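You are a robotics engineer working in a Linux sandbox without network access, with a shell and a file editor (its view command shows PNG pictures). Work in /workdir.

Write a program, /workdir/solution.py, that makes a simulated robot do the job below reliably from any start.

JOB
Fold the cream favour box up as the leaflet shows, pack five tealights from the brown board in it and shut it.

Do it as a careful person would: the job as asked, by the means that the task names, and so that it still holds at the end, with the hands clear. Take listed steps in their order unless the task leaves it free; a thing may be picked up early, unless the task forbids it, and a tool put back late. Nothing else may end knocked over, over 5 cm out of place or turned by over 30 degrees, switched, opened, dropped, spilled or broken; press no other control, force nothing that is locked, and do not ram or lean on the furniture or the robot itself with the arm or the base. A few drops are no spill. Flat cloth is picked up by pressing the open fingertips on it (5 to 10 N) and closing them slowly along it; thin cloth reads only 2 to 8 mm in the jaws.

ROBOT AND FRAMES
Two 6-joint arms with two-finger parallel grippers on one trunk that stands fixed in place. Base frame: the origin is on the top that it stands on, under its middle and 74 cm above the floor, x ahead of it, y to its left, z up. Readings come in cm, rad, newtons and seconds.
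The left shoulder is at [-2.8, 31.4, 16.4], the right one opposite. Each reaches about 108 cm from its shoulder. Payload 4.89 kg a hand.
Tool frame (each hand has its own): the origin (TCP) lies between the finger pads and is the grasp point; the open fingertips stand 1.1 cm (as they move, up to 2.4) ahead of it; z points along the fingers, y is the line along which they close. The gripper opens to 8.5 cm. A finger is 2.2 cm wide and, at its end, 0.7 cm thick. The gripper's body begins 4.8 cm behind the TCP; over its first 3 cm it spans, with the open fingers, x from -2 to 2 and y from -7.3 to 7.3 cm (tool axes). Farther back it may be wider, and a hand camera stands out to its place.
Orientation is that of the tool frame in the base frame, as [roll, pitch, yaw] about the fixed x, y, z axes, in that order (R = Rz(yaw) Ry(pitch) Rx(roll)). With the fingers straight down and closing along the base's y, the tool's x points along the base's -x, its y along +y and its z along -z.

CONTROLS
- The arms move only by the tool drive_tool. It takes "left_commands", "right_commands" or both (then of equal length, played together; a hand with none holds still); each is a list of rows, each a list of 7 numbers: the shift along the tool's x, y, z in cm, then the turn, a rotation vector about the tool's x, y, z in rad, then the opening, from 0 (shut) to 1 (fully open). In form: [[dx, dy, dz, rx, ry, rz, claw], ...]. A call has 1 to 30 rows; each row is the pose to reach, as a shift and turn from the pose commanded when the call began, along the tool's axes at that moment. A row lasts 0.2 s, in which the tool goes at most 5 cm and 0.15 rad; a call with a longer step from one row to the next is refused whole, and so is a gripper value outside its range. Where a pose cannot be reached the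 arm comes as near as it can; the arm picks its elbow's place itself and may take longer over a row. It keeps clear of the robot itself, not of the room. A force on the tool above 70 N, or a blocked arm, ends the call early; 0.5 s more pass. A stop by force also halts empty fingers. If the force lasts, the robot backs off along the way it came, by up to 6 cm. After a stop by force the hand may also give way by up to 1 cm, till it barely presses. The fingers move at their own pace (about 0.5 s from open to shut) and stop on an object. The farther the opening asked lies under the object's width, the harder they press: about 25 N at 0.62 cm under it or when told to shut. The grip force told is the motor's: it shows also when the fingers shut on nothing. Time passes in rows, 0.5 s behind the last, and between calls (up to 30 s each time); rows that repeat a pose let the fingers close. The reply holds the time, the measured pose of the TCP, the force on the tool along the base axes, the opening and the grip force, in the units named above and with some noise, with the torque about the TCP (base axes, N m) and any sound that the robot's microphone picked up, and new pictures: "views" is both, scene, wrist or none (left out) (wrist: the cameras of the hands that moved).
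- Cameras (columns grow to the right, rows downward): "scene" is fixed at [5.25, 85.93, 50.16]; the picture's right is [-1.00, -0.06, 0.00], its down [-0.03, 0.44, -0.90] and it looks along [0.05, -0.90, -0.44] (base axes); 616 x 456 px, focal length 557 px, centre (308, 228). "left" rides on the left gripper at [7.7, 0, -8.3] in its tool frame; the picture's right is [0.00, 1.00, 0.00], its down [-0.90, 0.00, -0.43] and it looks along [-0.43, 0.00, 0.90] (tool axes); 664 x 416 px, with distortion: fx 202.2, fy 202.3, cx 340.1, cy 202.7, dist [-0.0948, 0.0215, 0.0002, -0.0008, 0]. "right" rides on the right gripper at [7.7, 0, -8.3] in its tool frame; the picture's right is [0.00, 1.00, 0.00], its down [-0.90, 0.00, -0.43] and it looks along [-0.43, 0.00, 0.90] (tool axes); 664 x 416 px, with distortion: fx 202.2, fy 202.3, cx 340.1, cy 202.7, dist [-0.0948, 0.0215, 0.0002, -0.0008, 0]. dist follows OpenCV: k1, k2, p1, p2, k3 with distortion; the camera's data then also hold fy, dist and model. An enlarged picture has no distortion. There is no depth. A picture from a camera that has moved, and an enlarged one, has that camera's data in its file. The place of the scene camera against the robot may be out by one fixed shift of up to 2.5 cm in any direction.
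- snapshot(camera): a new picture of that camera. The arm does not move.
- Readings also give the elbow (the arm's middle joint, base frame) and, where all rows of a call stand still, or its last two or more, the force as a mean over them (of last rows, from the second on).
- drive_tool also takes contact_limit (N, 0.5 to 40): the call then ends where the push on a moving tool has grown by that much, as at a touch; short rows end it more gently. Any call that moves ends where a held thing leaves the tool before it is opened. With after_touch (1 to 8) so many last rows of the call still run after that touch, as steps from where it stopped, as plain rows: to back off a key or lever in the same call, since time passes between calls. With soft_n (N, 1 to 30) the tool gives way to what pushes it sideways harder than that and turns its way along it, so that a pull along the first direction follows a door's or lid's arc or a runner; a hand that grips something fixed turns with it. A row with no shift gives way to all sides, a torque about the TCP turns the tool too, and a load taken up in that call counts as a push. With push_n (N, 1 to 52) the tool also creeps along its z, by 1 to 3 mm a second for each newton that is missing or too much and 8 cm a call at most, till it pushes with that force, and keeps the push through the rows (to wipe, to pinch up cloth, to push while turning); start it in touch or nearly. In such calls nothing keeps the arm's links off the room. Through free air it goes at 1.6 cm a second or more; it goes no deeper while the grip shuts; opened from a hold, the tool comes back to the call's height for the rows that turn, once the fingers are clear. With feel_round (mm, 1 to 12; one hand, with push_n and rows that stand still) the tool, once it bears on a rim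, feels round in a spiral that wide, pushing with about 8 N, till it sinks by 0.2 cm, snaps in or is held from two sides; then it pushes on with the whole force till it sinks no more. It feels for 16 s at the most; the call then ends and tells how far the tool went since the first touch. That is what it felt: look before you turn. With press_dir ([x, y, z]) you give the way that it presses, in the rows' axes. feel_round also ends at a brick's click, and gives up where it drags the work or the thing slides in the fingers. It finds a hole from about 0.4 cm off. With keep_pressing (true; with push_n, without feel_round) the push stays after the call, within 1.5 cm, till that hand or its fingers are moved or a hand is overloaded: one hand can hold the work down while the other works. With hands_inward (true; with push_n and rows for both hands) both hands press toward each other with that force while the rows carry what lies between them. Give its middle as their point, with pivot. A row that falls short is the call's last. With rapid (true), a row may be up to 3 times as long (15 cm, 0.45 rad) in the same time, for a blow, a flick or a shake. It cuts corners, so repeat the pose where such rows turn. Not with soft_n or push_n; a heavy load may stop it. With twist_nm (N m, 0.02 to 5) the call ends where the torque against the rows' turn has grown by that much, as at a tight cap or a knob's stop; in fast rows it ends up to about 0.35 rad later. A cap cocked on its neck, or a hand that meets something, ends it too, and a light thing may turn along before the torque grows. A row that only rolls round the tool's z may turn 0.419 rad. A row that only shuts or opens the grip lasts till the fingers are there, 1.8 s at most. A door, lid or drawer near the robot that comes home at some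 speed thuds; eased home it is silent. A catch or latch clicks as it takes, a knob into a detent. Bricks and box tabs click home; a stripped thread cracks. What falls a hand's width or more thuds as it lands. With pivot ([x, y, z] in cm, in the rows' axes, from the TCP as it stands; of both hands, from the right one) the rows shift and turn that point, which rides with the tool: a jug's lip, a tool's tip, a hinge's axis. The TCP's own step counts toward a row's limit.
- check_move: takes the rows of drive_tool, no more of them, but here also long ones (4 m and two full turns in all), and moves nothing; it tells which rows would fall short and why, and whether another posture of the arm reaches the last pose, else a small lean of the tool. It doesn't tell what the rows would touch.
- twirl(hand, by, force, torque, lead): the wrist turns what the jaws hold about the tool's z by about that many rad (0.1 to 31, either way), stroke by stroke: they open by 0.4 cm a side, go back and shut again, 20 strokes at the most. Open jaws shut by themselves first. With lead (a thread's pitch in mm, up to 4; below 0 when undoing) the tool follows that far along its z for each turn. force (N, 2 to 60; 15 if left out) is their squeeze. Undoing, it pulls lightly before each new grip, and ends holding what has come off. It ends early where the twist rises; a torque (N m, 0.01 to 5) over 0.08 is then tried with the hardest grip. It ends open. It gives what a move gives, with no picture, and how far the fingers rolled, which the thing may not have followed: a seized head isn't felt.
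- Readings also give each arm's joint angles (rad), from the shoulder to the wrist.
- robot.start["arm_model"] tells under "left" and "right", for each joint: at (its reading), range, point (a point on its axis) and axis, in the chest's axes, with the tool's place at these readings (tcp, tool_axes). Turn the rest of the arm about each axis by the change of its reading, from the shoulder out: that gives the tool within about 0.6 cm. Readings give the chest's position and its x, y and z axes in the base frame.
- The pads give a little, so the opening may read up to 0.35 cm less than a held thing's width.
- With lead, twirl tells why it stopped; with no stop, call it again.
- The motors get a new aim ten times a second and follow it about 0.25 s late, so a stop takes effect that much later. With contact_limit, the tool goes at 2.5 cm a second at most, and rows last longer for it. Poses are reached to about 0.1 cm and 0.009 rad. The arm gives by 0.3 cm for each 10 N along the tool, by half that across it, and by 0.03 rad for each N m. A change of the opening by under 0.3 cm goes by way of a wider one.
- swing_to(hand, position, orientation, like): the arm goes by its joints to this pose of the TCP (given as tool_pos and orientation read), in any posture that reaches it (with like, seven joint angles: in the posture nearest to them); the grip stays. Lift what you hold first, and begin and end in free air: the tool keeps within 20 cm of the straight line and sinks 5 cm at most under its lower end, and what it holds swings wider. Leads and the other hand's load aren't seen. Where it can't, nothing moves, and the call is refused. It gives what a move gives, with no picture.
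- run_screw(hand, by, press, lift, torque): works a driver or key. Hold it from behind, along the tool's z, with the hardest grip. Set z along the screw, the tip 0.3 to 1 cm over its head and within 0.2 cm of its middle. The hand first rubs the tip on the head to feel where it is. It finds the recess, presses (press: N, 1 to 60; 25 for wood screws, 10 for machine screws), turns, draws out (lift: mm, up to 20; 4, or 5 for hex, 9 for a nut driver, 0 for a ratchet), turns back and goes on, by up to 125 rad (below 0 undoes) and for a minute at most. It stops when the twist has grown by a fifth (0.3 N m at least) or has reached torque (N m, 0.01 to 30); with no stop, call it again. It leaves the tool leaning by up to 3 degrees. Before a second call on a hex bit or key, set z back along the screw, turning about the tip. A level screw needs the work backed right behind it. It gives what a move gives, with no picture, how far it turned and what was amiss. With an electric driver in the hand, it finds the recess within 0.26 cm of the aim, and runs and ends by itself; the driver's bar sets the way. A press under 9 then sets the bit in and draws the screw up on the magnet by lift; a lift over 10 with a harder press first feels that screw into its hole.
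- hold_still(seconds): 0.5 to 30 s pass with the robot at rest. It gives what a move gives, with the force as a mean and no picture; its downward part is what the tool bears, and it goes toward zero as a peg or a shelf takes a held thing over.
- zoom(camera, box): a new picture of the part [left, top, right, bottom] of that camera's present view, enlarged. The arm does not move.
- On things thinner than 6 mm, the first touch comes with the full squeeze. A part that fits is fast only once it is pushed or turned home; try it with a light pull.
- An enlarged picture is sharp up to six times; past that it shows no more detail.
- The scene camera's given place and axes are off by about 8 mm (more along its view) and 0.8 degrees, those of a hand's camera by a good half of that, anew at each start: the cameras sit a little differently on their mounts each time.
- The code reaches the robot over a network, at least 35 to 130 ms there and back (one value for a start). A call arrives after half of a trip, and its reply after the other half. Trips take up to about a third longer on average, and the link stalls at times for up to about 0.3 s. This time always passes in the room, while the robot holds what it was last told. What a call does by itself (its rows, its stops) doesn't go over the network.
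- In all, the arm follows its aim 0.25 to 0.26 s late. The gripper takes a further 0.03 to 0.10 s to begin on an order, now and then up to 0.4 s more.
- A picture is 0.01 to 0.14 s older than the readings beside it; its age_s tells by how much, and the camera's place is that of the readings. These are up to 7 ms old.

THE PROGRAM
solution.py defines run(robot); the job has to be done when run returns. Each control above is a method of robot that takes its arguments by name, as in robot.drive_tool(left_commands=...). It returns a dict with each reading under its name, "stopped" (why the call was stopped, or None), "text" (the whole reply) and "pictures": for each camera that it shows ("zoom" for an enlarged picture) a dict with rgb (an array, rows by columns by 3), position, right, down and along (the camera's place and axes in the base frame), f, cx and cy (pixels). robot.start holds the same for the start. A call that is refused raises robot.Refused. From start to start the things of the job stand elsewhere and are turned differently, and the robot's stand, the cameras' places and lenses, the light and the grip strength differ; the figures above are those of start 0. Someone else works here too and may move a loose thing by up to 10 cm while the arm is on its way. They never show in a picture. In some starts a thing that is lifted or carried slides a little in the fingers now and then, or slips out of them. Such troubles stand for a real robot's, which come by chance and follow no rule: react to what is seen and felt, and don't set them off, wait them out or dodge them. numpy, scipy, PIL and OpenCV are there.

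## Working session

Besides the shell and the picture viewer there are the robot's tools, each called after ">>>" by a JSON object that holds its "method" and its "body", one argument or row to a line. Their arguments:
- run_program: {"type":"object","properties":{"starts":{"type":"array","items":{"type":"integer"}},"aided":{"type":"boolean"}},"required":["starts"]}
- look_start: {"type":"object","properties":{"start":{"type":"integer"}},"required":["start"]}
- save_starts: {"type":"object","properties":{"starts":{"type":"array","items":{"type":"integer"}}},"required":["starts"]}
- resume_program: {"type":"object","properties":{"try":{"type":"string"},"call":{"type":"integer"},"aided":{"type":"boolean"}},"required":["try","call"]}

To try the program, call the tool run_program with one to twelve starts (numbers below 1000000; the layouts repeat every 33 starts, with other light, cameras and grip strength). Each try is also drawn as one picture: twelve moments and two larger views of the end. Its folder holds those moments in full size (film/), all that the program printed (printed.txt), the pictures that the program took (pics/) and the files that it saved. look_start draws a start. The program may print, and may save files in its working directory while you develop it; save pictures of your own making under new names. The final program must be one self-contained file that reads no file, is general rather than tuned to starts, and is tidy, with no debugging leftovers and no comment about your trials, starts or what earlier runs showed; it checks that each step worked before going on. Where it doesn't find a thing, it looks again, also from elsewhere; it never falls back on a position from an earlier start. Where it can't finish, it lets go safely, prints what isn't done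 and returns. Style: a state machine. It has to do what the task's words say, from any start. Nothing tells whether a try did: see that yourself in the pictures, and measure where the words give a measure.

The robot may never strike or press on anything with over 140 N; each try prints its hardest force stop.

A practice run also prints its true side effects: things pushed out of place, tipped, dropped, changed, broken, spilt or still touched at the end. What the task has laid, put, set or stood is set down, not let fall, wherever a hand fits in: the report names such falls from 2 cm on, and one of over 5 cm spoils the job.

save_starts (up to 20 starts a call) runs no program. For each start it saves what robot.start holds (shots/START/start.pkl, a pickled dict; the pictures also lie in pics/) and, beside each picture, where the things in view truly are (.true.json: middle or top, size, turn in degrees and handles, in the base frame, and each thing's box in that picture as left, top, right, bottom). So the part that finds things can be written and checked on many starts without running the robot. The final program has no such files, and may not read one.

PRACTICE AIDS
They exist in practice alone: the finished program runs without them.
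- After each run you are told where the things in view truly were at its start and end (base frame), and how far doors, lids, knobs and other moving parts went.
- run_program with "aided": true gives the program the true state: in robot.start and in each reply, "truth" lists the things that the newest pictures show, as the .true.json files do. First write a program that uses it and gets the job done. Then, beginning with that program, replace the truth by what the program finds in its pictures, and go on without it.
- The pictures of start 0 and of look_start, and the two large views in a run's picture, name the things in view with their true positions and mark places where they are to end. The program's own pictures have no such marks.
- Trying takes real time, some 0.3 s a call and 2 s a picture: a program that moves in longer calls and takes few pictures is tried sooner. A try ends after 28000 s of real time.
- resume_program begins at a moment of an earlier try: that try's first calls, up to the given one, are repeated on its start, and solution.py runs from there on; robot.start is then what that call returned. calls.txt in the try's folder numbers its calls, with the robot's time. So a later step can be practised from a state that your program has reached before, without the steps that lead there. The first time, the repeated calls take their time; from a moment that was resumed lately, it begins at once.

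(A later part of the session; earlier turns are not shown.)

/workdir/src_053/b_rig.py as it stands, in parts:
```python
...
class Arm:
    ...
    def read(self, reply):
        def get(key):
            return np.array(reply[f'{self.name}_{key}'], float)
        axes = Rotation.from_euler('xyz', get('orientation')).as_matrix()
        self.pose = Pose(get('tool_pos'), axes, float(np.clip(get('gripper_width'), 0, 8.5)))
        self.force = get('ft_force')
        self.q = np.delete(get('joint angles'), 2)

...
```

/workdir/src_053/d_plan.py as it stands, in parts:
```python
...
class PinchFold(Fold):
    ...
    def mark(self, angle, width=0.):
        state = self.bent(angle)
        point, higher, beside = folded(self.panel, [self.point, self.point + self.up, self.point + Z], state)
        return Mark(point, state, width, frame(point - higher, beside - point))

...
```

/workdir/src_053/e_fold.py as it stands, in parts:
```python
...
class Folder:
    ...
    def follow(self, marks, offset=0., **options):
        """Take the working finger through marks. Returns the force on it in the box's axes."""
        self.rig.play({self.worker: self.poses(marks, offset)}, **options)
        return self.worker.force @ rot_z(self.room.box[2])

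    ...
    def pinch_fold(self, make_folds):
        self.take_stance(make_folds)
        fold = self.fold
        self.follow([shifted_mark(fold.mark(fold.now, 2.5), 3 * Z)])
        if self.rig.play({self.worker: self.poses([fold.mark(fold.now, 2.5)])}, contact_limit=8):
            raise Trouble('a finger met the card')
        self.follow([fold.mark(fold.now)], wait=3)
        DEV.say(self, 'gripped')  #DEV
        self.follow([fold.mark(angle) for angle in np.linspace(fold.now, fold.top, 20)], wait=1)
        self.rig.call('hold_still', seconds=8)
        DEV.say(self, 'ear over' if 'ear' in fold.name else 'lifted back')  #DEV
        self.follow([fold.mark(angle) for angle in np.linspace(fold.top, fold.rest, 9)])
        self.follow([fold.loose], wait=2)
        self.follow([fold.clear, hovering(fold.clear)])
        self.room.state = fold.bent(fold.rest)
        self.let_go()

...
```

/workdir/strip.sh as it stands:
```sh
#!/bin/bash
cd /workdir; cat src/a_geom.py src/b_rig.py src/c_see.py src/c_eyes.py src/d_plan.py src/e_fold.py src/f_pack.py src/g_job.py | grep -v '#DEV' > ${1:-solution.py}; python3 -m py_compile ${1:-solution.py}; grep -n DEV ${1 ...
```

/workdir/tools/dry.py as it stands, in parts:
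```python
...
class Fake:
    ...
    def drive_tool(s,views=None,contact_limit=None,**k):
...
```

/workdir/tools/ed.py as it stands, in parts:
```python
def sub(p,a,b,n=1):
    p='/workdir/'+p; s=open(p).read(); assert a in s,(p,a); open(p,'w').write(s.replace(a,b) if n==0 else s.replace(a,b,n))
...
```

```bash
cd /workdir && cat > solution.py <<'E'
import numpy as np
def run(robot):
    def show(tag,r):
        print(tag,r.get('time'),'L',r['left_tool_pos'],r['left_ft_force'],r['left_gripper_width'],r['left_finger_force'],'R',r['right_tool_pos'],r['right_ft_force'],r['right_gripper_width'],str(r['stopped'])[:50])
    show('start',robot.start)
    H=[0,0,0,0,0,0,0]; w=2.5/8.5
    def go(tag,rows): show(tag,robot.drive_tool(left_commands=[H]*len(rows),right_commands=rows,views='none'))
    go('still',[[0,0,0,0,0,0,w]]*4)
    go('shut .1',[[0,0,.1,0,0,0,0]]*4)
    go('open',[[0,0,0,0,0,0,w]]*4)
    go('shut -.02',[[0,0,-.02,0,0,0,0]]*4)
    go('open',[[0,0,0,0,0,0,w]]*4)
    go('half',[[0,0,0,0,0,0,w/2]]*4)
    go('open',[[0,0,0,0,0,0,w]]*4)
    go('shut 0',[[0,0,0,0,0,0,0]]*4)
E
```

```text
(no output)
```

>>> {"method": "resume_program", "body": {
  "try": "053_start376",
  "call": 90,
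  "aided": true
}}

```text
start 376: the program ran to its end; ended at 204 s after 8 calls; force stops 1, the hardest at 70 N; side effects: favour is still touched; favour left front ear is still touched; picture: runs/056_start376/film.png
truly, at the start (base frame, cm): cream favour box middle [10.6, 17.2, 0.2], turned 156.0 degrees; tealight middle [24.1, -26.3, 1.9], turned -59.0 degrees; cream favour box inside top [10.5, 17.1, 0.3], turned 156.0 degrees; tealight middle [16.3, -21.3, 1.9], turned -93.0 degrees; tealight middle [8.1, -25.4, 1.9], turned -110.0 degrees; tealight middle [24.5, -17.3, 1.9], turned -76.0 degrees; tealight middle [8.6, -16.4, 1.9], turned -127.0 degrees; box leaflet middle [45.1, 1.5, 13.3], turned -85.0 degrees; cream favour box left side middle [21.0, 12.7, 0.2], turned to -0.0 degrees (shut 90.0, open 0.0); cream favour box left back ear middle [17.2, 4.2, 0.2], turned to 0.0 degrees (shut 90.0, open 0.0); cream favour box left front ear middle [24.7, 21.1, 0.2], turned to -0.0 degrees (shut 90.0, open 0.0); cream favour box left lid wing middle [12.5, -3.7, 0.2], turned to 0.0 degrees (shut 90.0, open 0.0)
truly, at the end (base frame, cm): cream favour box middle [15.0, 1.9, 0.2], turned 96.0 degrees; tealight middle [24.1, -26.3, 1.9], turned -59.0 degrees; cream favour box inside top [14.8, 1.9, 0.3], turned 96.0 degrees; tealight middle [16.3, -21.3, 1.9], turned -93.0 degrees; tealight middle [8.1, -25.4, 1.9], turned -110.0 degrees; tealight middle [24.5, -17.3, 1.9], turned -76.0 degrees; tealight middle [8.6, -16.4, 1.9], turned -127.0 degrees; cream favour box left front ear middle [24.9, -7.2, 2.8], turned to -28.8 degrees (shut 90.0, open 0.0); cream favour box front wall middle [24.3, 2.8, 0.2], turned to 0.4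 degrees (shut 90.0, open 0.0); cream favour box right side middle [14.1, 10.4, 2.8], turned to 91.8 degrees (shut 90.0, open 0.0); cream favour box right front ear middle [22.7, 12.9, 2.8], turned to -32.5 degrees (shut 90.0, open 0.0); cream favour box wall top middle [27.3, 3.1, 0.2], turned to -0.0 degrees (shut 90.0, open 0.0); cream favour box left side middle [15.9, -6.7, 2.8], turned to 90.5 degrees (shut 90.0, open 0.0); cream favour box inner wall middle [30.2, 3.4, 0.2], turned to -0.0 degrees (shut 90.0, open 0.0); cream favour box back wall middle [5.7, 0.9, 0.2], turned to -0.1 degrees (shut 90.0, open 0.0); cream favour box right back ear middle [5.2, 11.1, 2.9], turned to -32.5 degrees (shut 90.0, open 0.0)
truly, parts that move: cream favour box left side turns from 90 (shut) to 0 (open) degrees: -0 at the start, -0 to 90.9 on the way, 90.5 at the end; cream favour box left back ear turns from 90 (shut) to 0 (open) degrees: 0 at the start, 0 to 0 on the way, 0 at the end; cream favour box left front ear turns from 90 (shut) to 0 (open) degrees: -0 at the start, -29.9 to -0 on the way, -28.8 at the end; cream favour box left lid wing turns from 90 (shut) to 0 (open) degrees: 0 at the start, 0 to 0 on the way, 0 at the end; cream favour box front wall turns from 90 (shut) to 0 (open) degrees: 0.2 at the start, 0.2 to 0.4 on the way, 0.4 at the end; cream favour box right side turns from 90 (shut) to 0 (open) degrees: 91.9 at the start, 91.8 to 91.9 on the way, 91.8 at the end; cream favour box right front ear turns from 90 (shut) to 0 (open) degrees: -32.5 at the start, -32.5 to -32.5 on the way, -32.5 at the end; cream favour box wall top turns from 90 (shut) to 0 (open) degrees: -0 at the start, -0 to -0 on the way, -0 at the end
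start 191.9 L [19.52, 6.23, 2.84] [-6.5, -2.1, 34.2] 0.0 20.4 R [25.33, -7.39, 5.73] [0.9, -0.8, 0.7] 2.49 None
still 193.3 L [19.53, 6.24, 2.84] [-5.5, -1.6, 33.1] 0.0 19.6 R [25.32, -7.4, 5.73] [0.7, -0.3, -0.2] 2.49 None
shut .1 194.6 L [19.53, 6.26, 2.93] [0.4, -1.2, 2.2] 0.0 24.2 R [25.4, -7.39, 5.66] [-0.2, 1.0, 0.1] 0.28 stopped in row 4 (left hand): the force on the too
open 196.1 L [19.52, 6.24, 2.94] [-1.2, 0.3, 1.0] 0.0 24.1 R [25.4, -7.39, 5.66] [-1.1, -0.4, -0.7] 2.46 None
shut -.02 197.7 L [19.53, 6.23, 2.95] [0.4, -0.3, 0.8] 0.0 24.2 R [25.4, -7.39, 5.66] [-0.5, 0.2, -0.4] 0.31 None
open 199.2 L [19.52, 6.23, 2.95] [0.4, 0.0, 1.1] 0.0 24.4 R [25.39, -7.39, 5.7] [0.7, -0.3, 0.7] 2.49 None
half 200.8 L [19.52, 6.23, 2.95] [1.1, -0.9, 2.4] 0.0 24.6 R [25.39, -7.39, 5.7] [-0.7, -0.4, 0.9] 1.28 None
open 202.3 L [19.52, 6.23, 2.95] [-0.2, -0.1, 1.3] 0.0 23.9 R [25.39, -7.39, 5.7] [0.0, 0.5, 1.0] 2.45 None
shut 0 203.9 L [19.52, 6.23, 2.95] [0.7, 0.3, 0.1] 0.0 23.6 R [25.4, -7.39, 5.7] [0.6, 0.5, -0.5] 0.3 None
```

```bash
cd /workdir && cat > solution.py <<'E'
import numpy as np
from scipy.spatial.transform import Rotation
def run(robot):
    H=[0,0,0,0,0,0,0]; w=2.5/8.5; last=[robot.start]
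    def go(rows,left=None):
        r=robot.drive_tool(left_commands=left or [H]*len(rows),right_commands=rows,views='none'); last[0]=r; return r
    def press():
        for _ in range(3):
            r=last[0]; f=r['left_ft_force'][2]
            if f>31: return
            R=Rotation.from_euler('xyz',r['left_orientation']).as_matrix(); d=R.T@[0,0,-min((35-f)/30,.8)]
            go([[0,0,0,0,0,0,w]]*3,[[*map(float,d*t),0,0,0,0] for t in (.5,1,1)])
    for tag,ws in [('direct',[0,0,0,0]),('staged',[1.5,.9,.9,.5,.5,0,0,0])]*6:
        r=go([[0,0,0,0,0,0,x/8.5] for x in ws]); print(tag,r['left_ft_force'],r['right_ft_force'],r['right_gripper_width'],str(r['stopped'])[:30])
        go([[0,0,0,0,0,0,w]]*3); press()
E
```

```text
(no output)
```

>>> {"method": "resume_program", "body": {
  "try": "053_start376",
  "call": 90,
  "aided": true
}}

```text
start 376: the program ran to its end; ended at 238 s after 26 calls; force stops 1, the hardest at 70 N; side effects: favour is still touched; picture: runs/057_start376/film.png
truly, at the start (base frame, cm): cream favour box middle [10.6, 17.2, 0.2], turned 156.0 degrees; tealight middle [24.1, -26.3, 1.9], turned -59.0 degrees; cream favour box inside top [10.5, 17.1, 0.3], turned 156.0 degrees; tealight middle [16.3, -21.3, 1.9], turned -93.0 degrees; tealight middle [8.1, -25.4, 1.9], turned -110.0 degrees; tealight middle [24.5, -17.3, 1.9], turned -76.0 degrees; tealight middle [8.6, -16.4, 1.9], turned -127.0 degrees; box leaflet middle [45.1, 1.5, 13.3], turned -85.0 degrees; cream favour box left side middle [21.0, 12.7, 0.2], turned to -0.0 degrees (shut 90.0, open 0.0); cream favour box left back ear middle [17.2, 4.2, 0.2], turned to 0.0 degrees (shut 90.0, open 0.0); cream favour box left front ear middle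 [24.7, 21.1, 0.2], turned to -0.0 degrees (shut 90.0, open 0.0); cream favour box left lid wing middle [12.5, -3.7, 0.2], turned to 0.0 degrees (shut 90.0, open 0.0)
truly, at the end (base frame, cm): cream favour box middle [15.1, 1.9, 0.2], turned 96.0 degrees; tealight middle [24.1, -26.3, 1.9], turned -59.0 degrees; cream favour box inside top [15.0, 1.8, 0.3], turned 96.0 degrees; tealight middle [16.3, -21.3, 1.9], turned -93.0 degrees; tealight middle [8.1, -25.4, 1.9], turned -110.0 degrees; tealight middle [24.5, -17.3, 1.9], turned -76.0 degrees; tealight middle [8.6, -16.4, 1.9], turned -127.0 degrees; cream favour box left front ear middle [25.0, -7.2, 2.8], turned to -28.6 degrees (shut 90.0, open 0.0); cream favour box front wall middle [24.4, 2.8, 0.2], turned to 0.3 degrees (shut 90.0, open 0.0); cream favour box right side middle [14.3, 10.4, 2.8], turned to 91.8 degrees (shut 90.0, open 0.0); cream favour box right front ear middle [22.9, 12.9, 2.8], turned to -32.5 degrees (shut 90.0, open 0.0); cream favour box wall top middle [27.4, 3.1, 0.2], turned to -0.0 degrees (shut 90.0, open 0.0); cream favour box left side middle [16.0, -6.7, 2.8], turned to 90.5 degrees (shut 90.0, open 0.0); cream favour box inner wall middle [30.3, 3.4, 0.2], turned to -0.0 degrees (shut 90.0, open 0.0); cream favour box back wall middle [5.9, 0.9, 0.2], turned to 0.0 degrees (shut 90.0, open 0.0); cream favour box right back ear middle [5.4, 11.1, 2.8], turned to -32.4 degrees (shut 90.0, open 0.0)
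truly, parts that move: cream favour box left side turns from 90 (shut) to 0 (open) degrees: -0 at the start, -0 to 90.9 on the way, 90.5 at the end; cream favour box left back ear turns from 90 (shut) to 0 (open) degrees: 0 at the start, 0 to 0 on the way, 0 at the end; cream favour box left front ear turns from 90 (shut) to 0 (open) degrees: -0 at the start, -29.9 to -0 on the way, -28.6 at the end; cream favour box left lid wing turns from 90 (shut) to 0 (open) degrees: 0 at the start, 0 to 0 on the way, 0 at the end; cream favour box front wall turns from 90 (shut) to 0 (open) degrees: 0.2 at the start, 0.2 to 0.3 on the way, 0.3 at the end; cream favour box right side turns from 90 (shut) to 0 (open) degrees: 91.9 at the start, 91.8 to 91.9 on the way, 91.8 at the end; cream favour box right front ear turns from 90 (shut) to 0 (open) degrees: -32.5 at the start, -32.5 to -32.5 on the way, -32.5 at the end; cream favour box wall top turns from 90 (shut) to 0 (open) degrees: -0 at the start, -0 to -0 on the way, -0 at the end
direct [-0.1, -0.5, 3.8] [0.7, 0.5, -0.1] 0.27 stopped in row 1 (left hand): 
staged [-7.0, 4.3, 38.0] [1.0, -0.9, 1.8] 0.34 None
direct [-6.2, 3.5, 36.0] [0.1, 0.7, 0.5] 0.28 None
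staged [-5.3, 3.2, 36.9] [0.6, -0.8, 0.2] 0.3 None
direct [-5.4, 2.8, 36.3] [0.5, -0.2, 0.2] 0.31 None
staged [-5.5, 2.4, 36.5] [1.2, 0.7, 0.3] 0.33 None
direct [-5.7, 2.3, 37.2] [0.2, -0.3, -0.3] 0.32 None
staged [-4.9, 2.8, 36.6] [1.0, 0.1, 0.3] 0.29 None
direct [-4.8, 1.5, 36.1] [0.0, 0.0, 0.3] 0.34 None
staged [-4.2, 0.9, 35.6] [0.7, 1.7, -0.9] 0.28 None
direct [-4.7, 1.6, 36.1] [0.3, 0.3, 0.0] 0.29 None
staged [-4.5, 2.5, 36.5] [-0.7, -0.9, 0.3] 0.26 None
```

```bash
cd /workdir && cat src/g_job.py src/f_pack.py
```

```text
# ---------------------------------------------------------------- the job

TEALIGHTS = 5
# The least angle of a fold that is good, and of one that will do once it has been bent twice.
ENOUGH = {**dict.fromkeys(SIDES, (72, 55)), **dict.fromkeys(EARS, (72, 60)), **dict.fromkeys(WINGS, (82, 70)),
          'flap': (62, 50), 'back wall': (14, 8)}
MOST_TRIES, MOST_TROUBLES, MOST_TIME = 4, 14, 2600


class Job:
    """The state machine: each state is a method that returns the next one. Every piece of work ends in
    inspect, which looks at the result and chooses what to do next; any trouble leads to recover."""

    def __init__(self, robot):
        self.room = Room()
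        self.rig = Rig(robot, self.room)
        self.eyes = Eyes(self.rig)
        self.folder = Folder(self.rig, self.eyes)
        self.packer = Packer(self.folder)
        self.tries, self.packed = self.folder.tries, []
        self.surveys, self.just_surveyed, self.calibrated = 0, False, False

    def run(self):
        state = self.start
        while state:
            DEV.log('==', state.__name__, DEV.clock())  #DEV
            try:
                state = state()
            except Exception as trouble:
                print(f'{state.__name__}: {trouble}')
                DEV.trouble(trouble)  #DEV
                self.tries['troubles'] += 5 if 'blocked' in str(trouble) else 1
                state = self.recover

    def start(self):
        self.rig.draw_in()
        return self.survey

    def survey(self):
        """Each survey in a row looks from another place."""
        self.surveys, self.just_surveyed = self.surveys + 1, True
        views = self.eyes.survey((27, 22, 17)[self.surveys % 3])
        if not self.calibrated:
            self.eyes.calibrate(views)
            self.calibrated = True
        return self.inspect

    def inspect(self):
        view = self.eyes.view_box(self.folder.worker)
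        if not self.just_surveyed:
            self.surveys = 0
            self.eyes.confirm_room(view)
        self.just_surveyed = False
        if front_closed(self.room.state) and lid_angle(self.room.state) < 60:
            seen = self.eyes.packed_lights(view)
            hidden = [light for light in self.packed if (norm(seen - light) > 3).all()]
            self.packed = [*seen, *hidden][:max(len(seen), TEALIGHTS - len(self.room.lights))]
            DEV.log('  packed', seen.round(1).tolist(), len(hidden), len(self.room.lights))  #DEV
        return self.next_work() if self.rig.time < MOST_TIME else self.finish

    def unbent(self, names):
        return [name for name in names if self.room.state.get(name, 0) < ENOUGH[name][self.tries[name] >= 2]]

    def next_work(self):
        """The first step of the leaflet that is not done."""
        def work(step, names):
            return step if max(self.tries[name] for name in names) < MOST_TRIES else self.finish

        state = self.room.state
        if not front_closed(state):
            if self.unbent(SIDES) and not any(self.tries[name] for name in EARS):
                return work(self.fold_side, self.unbent(SIDES))
            if self.unbent(EARS) and state.get('front wall', 0) < 30:
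                return work(self.turn_ear, self.unbent(EARS))
            return work(self.fold_front, ['inner wall'])
        if not self.folder.clicked and self.tries['inner wall'] < 2:
            return self.fold_front
        if lid_angle(state) < 60:
            if self.unbent(LID_FLAPS):
                return work(self.fold_lid_flap, self.unbent(LID_FLAPS))
            if len(self.packed) < TEALIGHTS and len(self.room.lights):
                return self.pack
            if len(self.packed) < TEALIGHTS and self.surveys < 3:
                return self.survey
            if self.unbent(['back wall']) and self.tries['back wall'] < MOST_TRIES:
                return self.raise_back
        if lid_angle(state) < 150:
            return work(self.shut_lid, ['lid'])
        return self.finish if self.is_shut() else work(self.press_lid, ['pressing'])

    def is_shut(self):
        return lid_angle(self.room.state) > 172

    def fold_side(self):
        self.folder.fold_flap(self.unbent(SIDES))
        return self.inspect

    def turn_ear(self):
        self.folder.turn_ear(self.unbent(EARS))
        return self.inspect

    def fold_front(self):
        self.folder.fold_front()
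        return self.inspect

    def fold_lid_flap(self):
        self.folder.fold_flap(self.unbent(LID_FLAPS))
        return self.inspect

    def pack(self):
        spot = free_spot(self.packed)
        self.packer.pack_one(spot)
        self.packed.append(spot[1][-1])
        return self.inspect

    def raise_back(self):
        self.folder.raise_back()
        return self.inspect

    def shut_lid(self):
        self.folder.shut_lid()
        return self.settle

    def press_lid(self):
        self.folder.press_lid()
        return self.settle

    def settle(self):
        """Give the card time to spring back before it is judged."""
        self.rig.call('hold_still', seconds=20)
        return self.inspect

    def recover(self):
        """Let go of everything, the working hand first, and look at the table afresh."""
        for step in (self.packer.put_back, *(lambda arm=arm: self.rig.withdraw(arm)
                                             for arm in sorted(self.rig.arms, key=lambda arm: arm.holding))):
            try:
                step()
            except Trouble as trouble:
                print(f'recover: {trouble}')
                DEV.log('TROUBLE in recover', str(trouble)[:300])  #DEV
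        self.packer.origin = None
        if front_closed(self.room.state):
            self.room.worked |= set(LID_FLAT)
        return self.survey if self.tries['troubles'] < MOST_TROUBLES and self.rig.time < MOST_TIME else self.finish

    def finish(self):
        state = self.room.state
        undone = ([] if front_closed(state) else ['the tray is not folded']) + [
            f'the {name} is not folded' for name in LID_FLAPS if not self.tries['lid'] and self.unbent([name])]
        undone += [f'only {len(self.packed)} tealights are packed'] * (len(self.packed) < TEALIGHTS)
        undone += ['the lid is not shut'] * (not self.is_shut())
        print('Not done: ' + '; '.join(undone) if undone else 'The box is folded, packed and shut.')
        DEV.log('END', undone, DEV.clock(), dict(self.tries))  #DEV


def run(robot):
    Job(robot).run()
# ---------------------------------------------------------------- packing
# A tealight is lowered where the fingers have room and slid to its place, pushing its neighbour along,
# so that all five end clear of the lid's wings and flap: (the way the fingers close, path).

SPOTS = [(90, [(-2.9, -2.3)]), (90, [(2.9, -2.3), (1.15, -2.3)]),
         (90, [(-2.9, 2.8)]), (90, [(2.9, 2.8), (1.15, 2.8)]), (0, [(5.4, .2), (4.8, .2)])]
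GRIP_DEPTH, CARRY_HEIGHT, LIGHT_MIDDLE = 1.2, 7.2, LIGHT_HEIGHT / 2 * Z


def free_spot(packed):
    """The next spot that the packed tealights leave free, or else the roomiest place that the hand can reach."""
    def gap(spot):
        yaw, path = spot
        fingers = path[0] + np.outer([1, -1], [-sind(yaw), cosd(yaw)]) * (LIGHT_RADIUS + .4)
        return min(gaps(np.array(path[:1]), LIGHT_RADIUS, others, LIGHT_RADIUS) + .3,
                   gaps(np.array(path[-1:]), LIGHT_RADIUS, others, 1.3), gaps(fingers, .3, others, LIGHT_RADIUS))

    others = np.array([*packed, (0, 50)])
    spare = ([(90, [point[:2]]) for point in grid(np.arange(-2.8, 3, .4), np.arange(-2.5, 3.2, .4))]
             + [(0, [(x, 0)]) for x in np.arange(-5.6, 6, .4)])
    spot = next((spot for spot in SPOTS if gap(spot) > 0), max(spare, key=gap))
    if gap(spot) < 0:
        raise Trouble('there is no room in the box')
    return spot


def light_grip(foot, yaw, lean, width=0.):
    """The pose that holds a tealight standing at foot."""
    R = rot_z(yaw) @ frame(vec(sind(lean), 0, -cosd(lean)), Y)
    return tip_at(foot + (LIGHT_HEIGHT - GRIP_DEPTH) * Z, R, 2 * LIGHT_RADIUS)._replace(w=width)


class Placing(Task):
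    """One tealight's way into the box. Its stance: which tealight, the hand's roll as it takes it,
    its lean, and which way round it stands in the box."""

    leeway = 9

    def __init__(self, room, spot):
        self.name, (self.yaw, self.path) = 'tealight', spot
        self.feet = room.lights - LIGHT_MIDDLE
        self.bounds = np.array([(0, len(self.feet) - .001), (-180, 180), (-30, 30), (0, 1.999)]).T
        self.swept = box_points(room.state)

    def take(self, stance, height=0., width=6.5):
        return light_grip(self.feet[stance[..., 0].astype(int)] + height * Z, stance[..., 1], stance[..., 2], width)

    def put(self, stance, point, height=CARD, width=0.):
        return light_grip(vec(*point, height), self.yaw + 180 * stance[..., 3].astype(int), stance[..., 2], width)

    def clearance(self, room, side, place, stances, floor):
        def arm(pose):
            q, usable = inverse(side, pose)
            spheres = forward(side, q, pose.w)[1]
            return q, spheres, np.where(usable, room.arm_gap(spheres), -20)

        box = to_world(place, raised(self.swept))
        idle = forward(-side, np.array([[q1, -.12, .7, .58, 1.57, 0] for q1 in (1.7, 1.3, .9, .5, 0)]))[1]
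        idle = idle[room.arm_gap(idle) > 1.5]
        neighbours = np.array([np.r_[np.delete(room.lights, i, 0), FAR] for i in range(len(self.feet))])
        taking, spheres, gap = arm(self.take(stances))
        hand, radii = spheres[:, HAND:], RADII[HAND:]
        apart = arm_gap(spheres[:, None], idle[None])
        gap = least(gap + .5, arm(self.take(stances, 12))[2] + .5, gaps(hand, radii, box, 0) + 1.5,
                    gaps(hand, radii, neighbours[stances[:, 0].astype(int)], 2.1) + 2)
        for point, height in ((self.path[-1], CARD), (self.path[0], CARD), (self.path[0], CARRY_HEIGHT + 3)):
            pose = self.put(stances, point, height, 5.)
            putting, spheres, free = arm(pose_at(place, pose))
            finger = pose.p - (WALL_HEIGHT - 3) * pose.R[..., 2] / -pose.R[:, 2:, 2]
            gap = least(gap, free, gaps(spheres[:, HAND:FINGERS], RADII[HAND:FINGERS], box, 0) + 1.5,
                        1.5 + 3 * ([7.1, 4.9] - abs(finger[:, :2])).min(1))
        apart = np.minimum(apart + .5, arm_gap(spheres[:, None], idle[None]) - 1).max(1, initial=-20)
        return least(gap, apart, 2.6 - .03 * abs(stances[:, 2]) - .03 * abs(taking - putting)[:, 5])


class Packer:
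    """Carries tealights into the box."""

    def __init__(self, folder):
        self.folder, self.rig, self.room, self.eyes = folder, folder.rig, folder.room, folder.eyes
        self.arm = self.origin = None  # the hand that holds a tealight, and where it took it

    def carry(self, goal):
        """Straight and level if that way is free."""
        arm, rig = self.arm, self.rig
        start, turn = arm.aim, turn_between(arm.aim.R, goal.R)
        line = [Pose(start.p + (goal.p - start.p) * t, start.R @ Rotation.from_rotvec(turn * t).as_matrix(), 0.)
                for t in np.linspace(0, 1, 16)]
        spheres = rig.spheres_at(arm, line)[0]
        if min(rig.path_gap(arm, line), arm_gap(spheres, rig.other(arm).spheres()).min()) > 1:
            rig.play({arm: [goal]}, 3.)
        else:
            DEV.log(' carry by route')  #DEV
            rig.travel(arm, goal)
        self.check_hold()

    def check_hold(self):
        DEV.log('  held', self.arm.pose.w, self.arm.force)  #DEV
        if self.arm.pose.w < 1.5:
            self.origin = None
            raise Trouble('the tealight is not in the fingers')

    def take(self, task, stance):
        rig, arm, index = self.rig, self.arm, int(stance[0])
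        for height, tolerance in ((12, 1.5), (2.5, .7)):
            rig.play({arm: [task.take(stance, height)]})
            task.feet[index] = self.eyes.find_light(arm, task.feet[index] + LIGHT_MIDDLE, tolerance) - LIGHT_MIDDLE
        if rig.play({arm: [task.take(stance, 2.5), task.take(stance)]}, contact_limit=6):
            raise Trouble('a finger met something')
        rig.play({arm: [task.take(stance, width=0.)]}, wait=3)
        self.origin, self.room.lights = arm.aim, np.delete(self.room.lights, index, 0)
        rig.play({arm: [task.take(stance, 1, 0.), task.take(stance, CARRY_HEIGHT - task.feet[index, 2], 0.)]}, 2.5)
        self.check_hold()

    def lower(self, pose):
        """Bring the tealight down until it stands. Returns how much higher than the pose that is."""
        self.rig.play({self.arm: [shifted(pose, -.1 * Z)]}, contact_limit=4)
        self.check_hold()
        return self.arm.pose.p[2] - pose.p[2]

    def release(self):
        arm, self.origin = self.arm, None
        opened = arm.aim._replace(w=arm.pose.w + .65)
        self.rig.play({arm: [opened]}, wait=3)
        self.rig.play({arm: [shifted(opened, rise * Z) for rise in (1.2, 3, 10)]})

    def pack_one(self, spot):
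        def put(*arguments):
            return pose_at(room.box, task.put(stance, *arguments))

        rig, room = self.rig, self.room
        task, stance, arm = self.folder.make_room(lambda state: [Placing(room, spot)])
        self.arm = self.folder.worker = arm
        rig.make_way(arm, [task.take(stance), task.take(stance, 14), put(task.path[0]), put(task.path[0], 14)])
        rig.travel(arm, task.take(stance, 12))
        self.take(task, stance)
        self.carry(put(task.path[0], CARRY_HEIGHT))
        self.eyes.confirm_box([arm], 1.5)
        rig.play({arm: [put(task.path[0], CARRY_HEIGHT)]})
        early = self.lower(put(task.path[0]))
        DEV.log(' down', round(early, 2))  #DEV
        if early > GRIP_DEPTH:
            raise Trouble('something is under the tealight')
        floor = CARD + early + .05
        rig.play({arm: [put(point, floor + .12) for point in task.path] + [put(task.path[-1], floor)]}, 1., wait=1)
        self.release()

    def put_back(self):
        """Return a tealight that is still in the fingers."""
        if self.origin:
            above = shifted(self.origin, CARRY_HEIGHT * Z)
            self.rig.play({self.arm: [shifted(self.arm.aim, (above.p[2] - self.arm.aim.p[2]) * Z)]})
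            self.carry(above)
            self.lower(shifted(self.origin, -BOARD[2] * Z))
            self.release()
```

```bash
cd /workdir && sed -i "s/\[('direct',\[0,0,0,0\]),('staged',\[1.5,.9,.9,.5,.5,0,0,0\])\]\*6/[('staged',[1.5,.9,.9,.5,.5,0,0,0])]*3+[('direct',[0,0,0,0])]*3/" solution.py
```

```text
(no output)
```

>>> {"method": "resume_program", "body": {
  "try": "053_start376",
  "call": 90,
  "aided": true
}}

```text
start 376: the program ran to its end; ended at 219 s after 12 calls; force stops 0; side effects: favour is still touched; picture: runs/058_start376/film.png
truly, at the start (base frame, cm): cream favour box middle [10.6, 17.2, 0.2], turned 156.0 degrees; tealight middle [24.1, -26.3, 1.9], turned -59.0 degrees; cream favour box inside top [10.5, 17.1, 0.3], turned 156.0 degrees; tealight middle [16.3, -21.3, 1.9], turned -93.0 degrees; tealight middle [8.1, -25.4, 1.9], turned -110.0 degrees; tealight middle [24.5, -17.3, 1.9], turned -76.0 degrees; tealight middle [8.6, -16.4, 1.9], turned -127.0 degrees; box leaflet middle [45.1, 1.5, 13.3], turned -85.0 degrees; cream favour box left side middle [21.0, 12.7, 0.2], turned to -0.0 degrees (shut 90.0, open 0.0); cream favour box left back ear middle [17.2, 4.2, 0.2], turned to 0.0 degrees (shut 90.0, open 0.0); cream favour box left front ear middle [24.7, 21.1, 0.2], turned to -0.0 degrees (shut 90.0, open 0.0); cream favour box left lid wing middle [12.5, -3.7, 0.2], turned to 0.0 degrees (shut 90.0, open 0.0)
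truly, at the end (base frame, cm): cream favour box middle [15.1, 2.0, 0.2], turned 96.0 degrees; tealight middle [24.1, -26.3, 1.9], turned -59.0 degrees; cream favour box inside top [14.9, 2.0, 0.3], turned 96.0 degrees; tealight middle [16.3, -21.3, 1.9], turned -93.0 degrees; tealight middle [8.1, -25.4, 1.9], turned -110.0 degrees; tealight middle [24.5, -17.3, 1.9], turned -76.0 degrees; tealight middle [8.6, -16.4, 1.9], turned -127.0 degrees; cream favour box left front ear middle [25.0, -7.1, 2.8], turned to -29.8 degrees (shut 90.0, open 0.0); cream favour box front wall middle [24.4, 3.0, 0.2], turned to 0.2 degrees (shut 90.0, open 0.0); cream favour box right side middle [14.1, 10.5, 2.8], turned to 91.8 degrees (shut 90.0, open 0.0); cream favour box right front ear middle [22.7, 13.1, 2.8], turned to -32.5 degrees (shut 90.0, open 0.0); cream favour box wall top middle [27.3, 3.4, 0.2], turned to -0.0 degrees (shut 90.0, open 0.0); cream favour box left side middle [16.1, -6.6, 2.8], turned to 89.6 degrees (shut 90.0, open 0.0); cream favour box inner wall middle [30.3, 3.7, 0.2], turned to -0.0 degrees (shut 90.0, open 0.0); cream favour box back wall middle [5.8, 1.0, 0.2], turned to 0.0 degrees (shut 90.0, open 0.0); cream favour box right back ear middle [5.2, 11.1, 2.9], turned to -32.5 degrees (shut 90.0, open 0.0)
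truly, parts that move: cream favour box left side turns from 90 (shut) to 0 (open) degrees: -0 at the start, -0 to 90.9 on the way, 89.6 at the end; cream favour box left back ear turns from 90 (shut) to 0 (open) degrees: 0 at the start, 0 to 0 on the way, 0 at the end; cream favour box left front ear turns from 90 (shut) to 0 (open) degrees: -0 at the start, -32.9 to -0 on the way, -29.8 at the end; cream favour box left lid wing turns from 90 (shut) to 0 (open) degrees: 0 at the start, 0 to 0 on the way, 0 at the end; cream favour box front wall turns from 90 (shut) to 0 (open) degrees: 0.2 at the start, 0.2 to 0.2 on the way, 0.2 at the end; cream favour box right side turns from 90 (shut) to 0 (open) degrees: 91.9 at the start, 91.8 to 91.9 on the way, 91.8 at the end; cream favour box right front ear turns from 90 (shut) to 0 (open) degrees: -32.5 at the start, -32.5 to -32.5 on the way, -32.5 at the end; cream favour box wall top turns from 90 (shut) to 0 (open) degrees: -0 at the start, -0 to -0 on the way, -0 at the end
staged [-5.1, -1.4, 32.9] [1.7, 0.7, -0.8] 0.45 None
staged [-5.0, -2.1, 33.5] [0.8, 5.2, -1.1] 0.33 None
staged [-4.5, -2.0, 33.9] [-0.1, 0.9, 0.3] 0.37 None
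direct [-4.2, -1.2, 34.4] [0.3, 2.5, 0.3] 0.32 None
direct [-3.8, -1.5, 32.6] [0.2, 1.3, 0.6] 0.28 None
direct [-4.1, -1.2, 32.2] [1.4, 2.1, 0.7] 0.28 None
```

```bash
cd /workdir && python3 - <<'E'
exec(open('tools/ed.py').read())
sub('src/e_fold.py',"self.follow([fold.mark(fold.now)], wait=3)","self.follow([fold.mark(fold.now, width) for width in (1.5, .9, .9, .5, .5, 0.)], wait=3)")
sub('src/g_job.py',"MOST_TIME = 4, 14, 2600","MOST_TIME = 5, 14, 2600")
E
sed -n '272,301p' src/d_plan.py; sed -n '1,108p' src/e_fold.py
```

```text
def front_fold(state):
    edge, (wall, bend) = Edge('inner wall', state), front_angles(state)
    first, behind = edge(bend, wall, push=-1), crease_mark(state, 20, 10, 5)
    marks = [first, edge(70), edge(70, 40), edge(70, 86), hovering(first)] if wall < 30 else []
    marks += [hovering(behind)._replace(roll=45), hovering(behind), behind, crease_mark(state, 90, 90, 28),
              pinch_mark(state, -5.8, 6.2, 2.8, 30), pinch_mark(state, -2.6, 4.4, 4.2),
              pinch_mark(state, -5.8, 1, 1), hovering(pinch_mark(state, -5, 0, 3))]
    return Fold('inner wall', -Y, marks, (-2, 2), (-6.5, 6.5, 1.5, 5), (-8, -1), (90, 270, 90, 270), 6)


def lid_mark(state, lid, flap=None):
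    """The finger on the closing lid; it leans away to leave room at the flap."""
    share = np.clip((lid - 15) / 25, 0, 1)
    return Edge('lid', {**state, 'flap': flap or state['flap']})(lid, 91, 1.9 + .7 * share)._replace(lean=22 * share)


def flap_point(lid, flap, distance=3.):
    return folded('flap', PANELS['flap'].hinge + distance * Y, {'back wall': 90, 'lid': lid, 'flap': flap})


def lid_fold(state):
    edge, lid, wall = Edge('lid', state), state.get('lid', 0), state.get('back wall', 0)
    first = edge(lid, wall, 3.5, -2)
    marks = [first, edge(lid, (wall + 90) / 2, 2.5), edge(max(lid, 12), 90, 1.9), lid_mark(state, 42), hovering(first)]
    guided = [(lid_mark(state, 56), flap_point(56, 45)), (lid_mark(state, 56, FLAP_IN), flap_point(56, FLAP_IN)),
              (lid_mark(state, 74, FLAP_IN), flap_point(74, FLAP_IN, 2.1)), (lid_mark(state, 90, 90), vec(0, -11, 10)),
              (hovering(lid_mark(state, 90, 90)), vec(0, -11, 10))]
    return Fold('lid', Y, marks, (-2, 2), (-5, 5, WALL_MIDDLE, WALL_MIDDLE), offset=2.5, on_wall=True, guided=guided)

# ---------------------------------------------------------------- folding

def rolled_over(pose):
    return pose._replace(R=pose.R * [-1, -1, 1])


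class Folder:
    """Carries out the folds."""

    def __init__(self, rig, eyes):
        self.rig, self.room, self.eyes = rig, rig.room, eyes
        self.fold = self.stance = self.holder = None
        self.worker, self.tries, self.clicked = rig.arms[0], Counter(), False

    def box_grips(self, heading):
        """Ways to take hold of the box, each as its awkwardness and poses from above down to the hold:
        a pinch on a raised side, or two fingertips pressed on the flat card."""
        state = self.room.state
        for name, lean in product(standing_sides(state), (0, -15, 15, -30, 30)):
            out = PANELS[name].out
            R = rot(X, lean) @ rot(Y, out[0] * (90 - state[name]) * .7) @ frame(-Z, X)
            grip = tip_at(folded(name, 11.3 * out + CARD / 2 * Z, state), R, 0.)
            ready = grip._replace(w=3.)
            yield abs(lean) / 30, [shifted(ready, 7 * Z), shifted(ready, 3 * Z), ready, grip]
        if not standing_sides(state):
            for y, turn, lean in product((0, 4, 17), (0, 45, 90, 135), (0, -18, 18)):
                across = rot_z(turn) @ unit(cross(Z, heading + .01 * X))
                R = rot(across, lean) @ frame(-Z, across)
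                yield (abs(lean) / 40 + y / 20 + sind(turn) / 2,
                       [tip_at(vec(0, y, z + 1.1 * abs(sind(lean))), R, 5.) for z in (HOVER, 1.5, .5, -.3)])

    def shift_plan(self, way):
        """The best (clearance, arm, poses) for taking the box along a way."""
        rig, best, places = self.rig, (-20, -20, None, None), np.pad(way, ((4, 4), (0, 0)), 'edge')
        for cost, grip in sorted(self.box_grips(to_local(way[0], way[-1:] * [1, 1, 0])[0]), key=lambda grip: grip[0]):
            for poses, arm in product((grip, [rolled_over(pose) for pose in grip]), rig.arms):
                path = list(map(pose_at, places, poses + poses[-1:] * len(way) + poses[::-1]))
                backed = poses[-1].w == 0 or self.room.table_gap(np.array([pose.p for pose in path])).min() > 2
                if backed and best[0] < 2.5 - cost:
                    gap = min(2.5, rig.path_gap(arm, path, places))
                    best = max(best, (gap - cost, gap, arm, path), key=lambda option: option[0])
        return best[1:]

    def shift_legs(self, way, most=3):
        """A way as legs (arm, poses, places passed), each as long as a hand can follow; empty if that fails."""
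        for share in (1, .65, .35)[:3 if most > 1 else 1]:
            end = int(np.ceil(share * (len(way) - 1)))
            gap, arm, path = self.shift_plan(way[:end + 1])
            if gap > .5:
                rest = self.shift_legs(way[end:], most - 1) if end < len(way) - 1 else []
                return [(arm, path, way[:end + 1])] + rest if rest or end == len(way) - 1 else []
        return []

    def shift_box(self, arm, path, way):
        rig = self.rig
        DEV.log(' shift', arm.name, len(path) - 8, self.room.box, '->', way[-1])  #DEV
        rig.make_way(arm, path, way)
        rig.travel(arm, path[0])
        self.eyes.confirm_box([arm], .6)
        if rig.play({arm: path[1:3]}, contact_limit=12):
            raise Trouble('something is under the hand')
        rig.play({arm: path[3:4]}, .4, wait=3)
        rig.play({arm: path[4:-3]}, 1.6, .06)
        rig.play({arm: path[-3:-2]}, wait=3)
        rig.play({arm: path[-2:]})
        self.room.box = way[-1]
        self.eyes.view_box(arm)

    def better_place(self, tasks, least_value):
        """The legs of a way to a place where one of the tasks has more room than least_value."""
        ways, legs = Ways(self.room), []
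        for task, choices in [(task, ways.choices(task)) for task in tasks] * (24 // len(tasks)):
            way = next(choices, None) if least_value < 1.7 else None
            if way is not None:
                value = task.plan(self.room, way[-1], self.rig.rng)[0]
                found = self.shift_legs(way) if value > least_value else []
                DEV.log('  at', way[-1], task.name, round(value, 1), len(found))  #DEV
                if found:
                    legs, least_value = found, value
        return legs

    def make_room(self, make_tasks):
        """Plan one of some tasks, moving the box if there is no room for any: (task, stance, working arm)."""
        rig, room = self.rig, self.room
        for need in np.linspace(1.3, .5, 6):
            tasks, best = make_tasks(room.state), (-np.inf,)
            for task in tasks:
                if best[0] < need:
                    value, stance, side = task.plan(room, room.box, rig.rng)
                    DEV.log(' plan', task.name, round(value, 1), side, stance if value > 0 else '')  #DEV
                    best = max(best, (value, task, stance, rig.arms[side > 0]), key=lambda option: option[0])
            legs = self.better_place(tasks, max(best[0], 0) + .3) if best[0] < need else []
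            if legs:
                self.shift_box(*legs[0])
            elif best[0] > .3:
                return best[1:]
            else:
                break
        raise Trouble('there is no room to work')

    def take_stance(self, make_folds):
        """Press the card down and bring the working hand over the start of a fold."""
        rig, room = self.rig, self.room
        fold, stance, _ = self.fold, self.stance, self.worker = self.make_room(make_folds)
        holder = self.holder = rig.other(self.worker)
        local = [fold.hold(stance, height) for height in (fold.hover, 3, -.7)]
        rig.make_way(holder, [pose_at(room.box, pose) for pose in local])
        rig.travel(holder, pose_at(room.box, local[0]))
```

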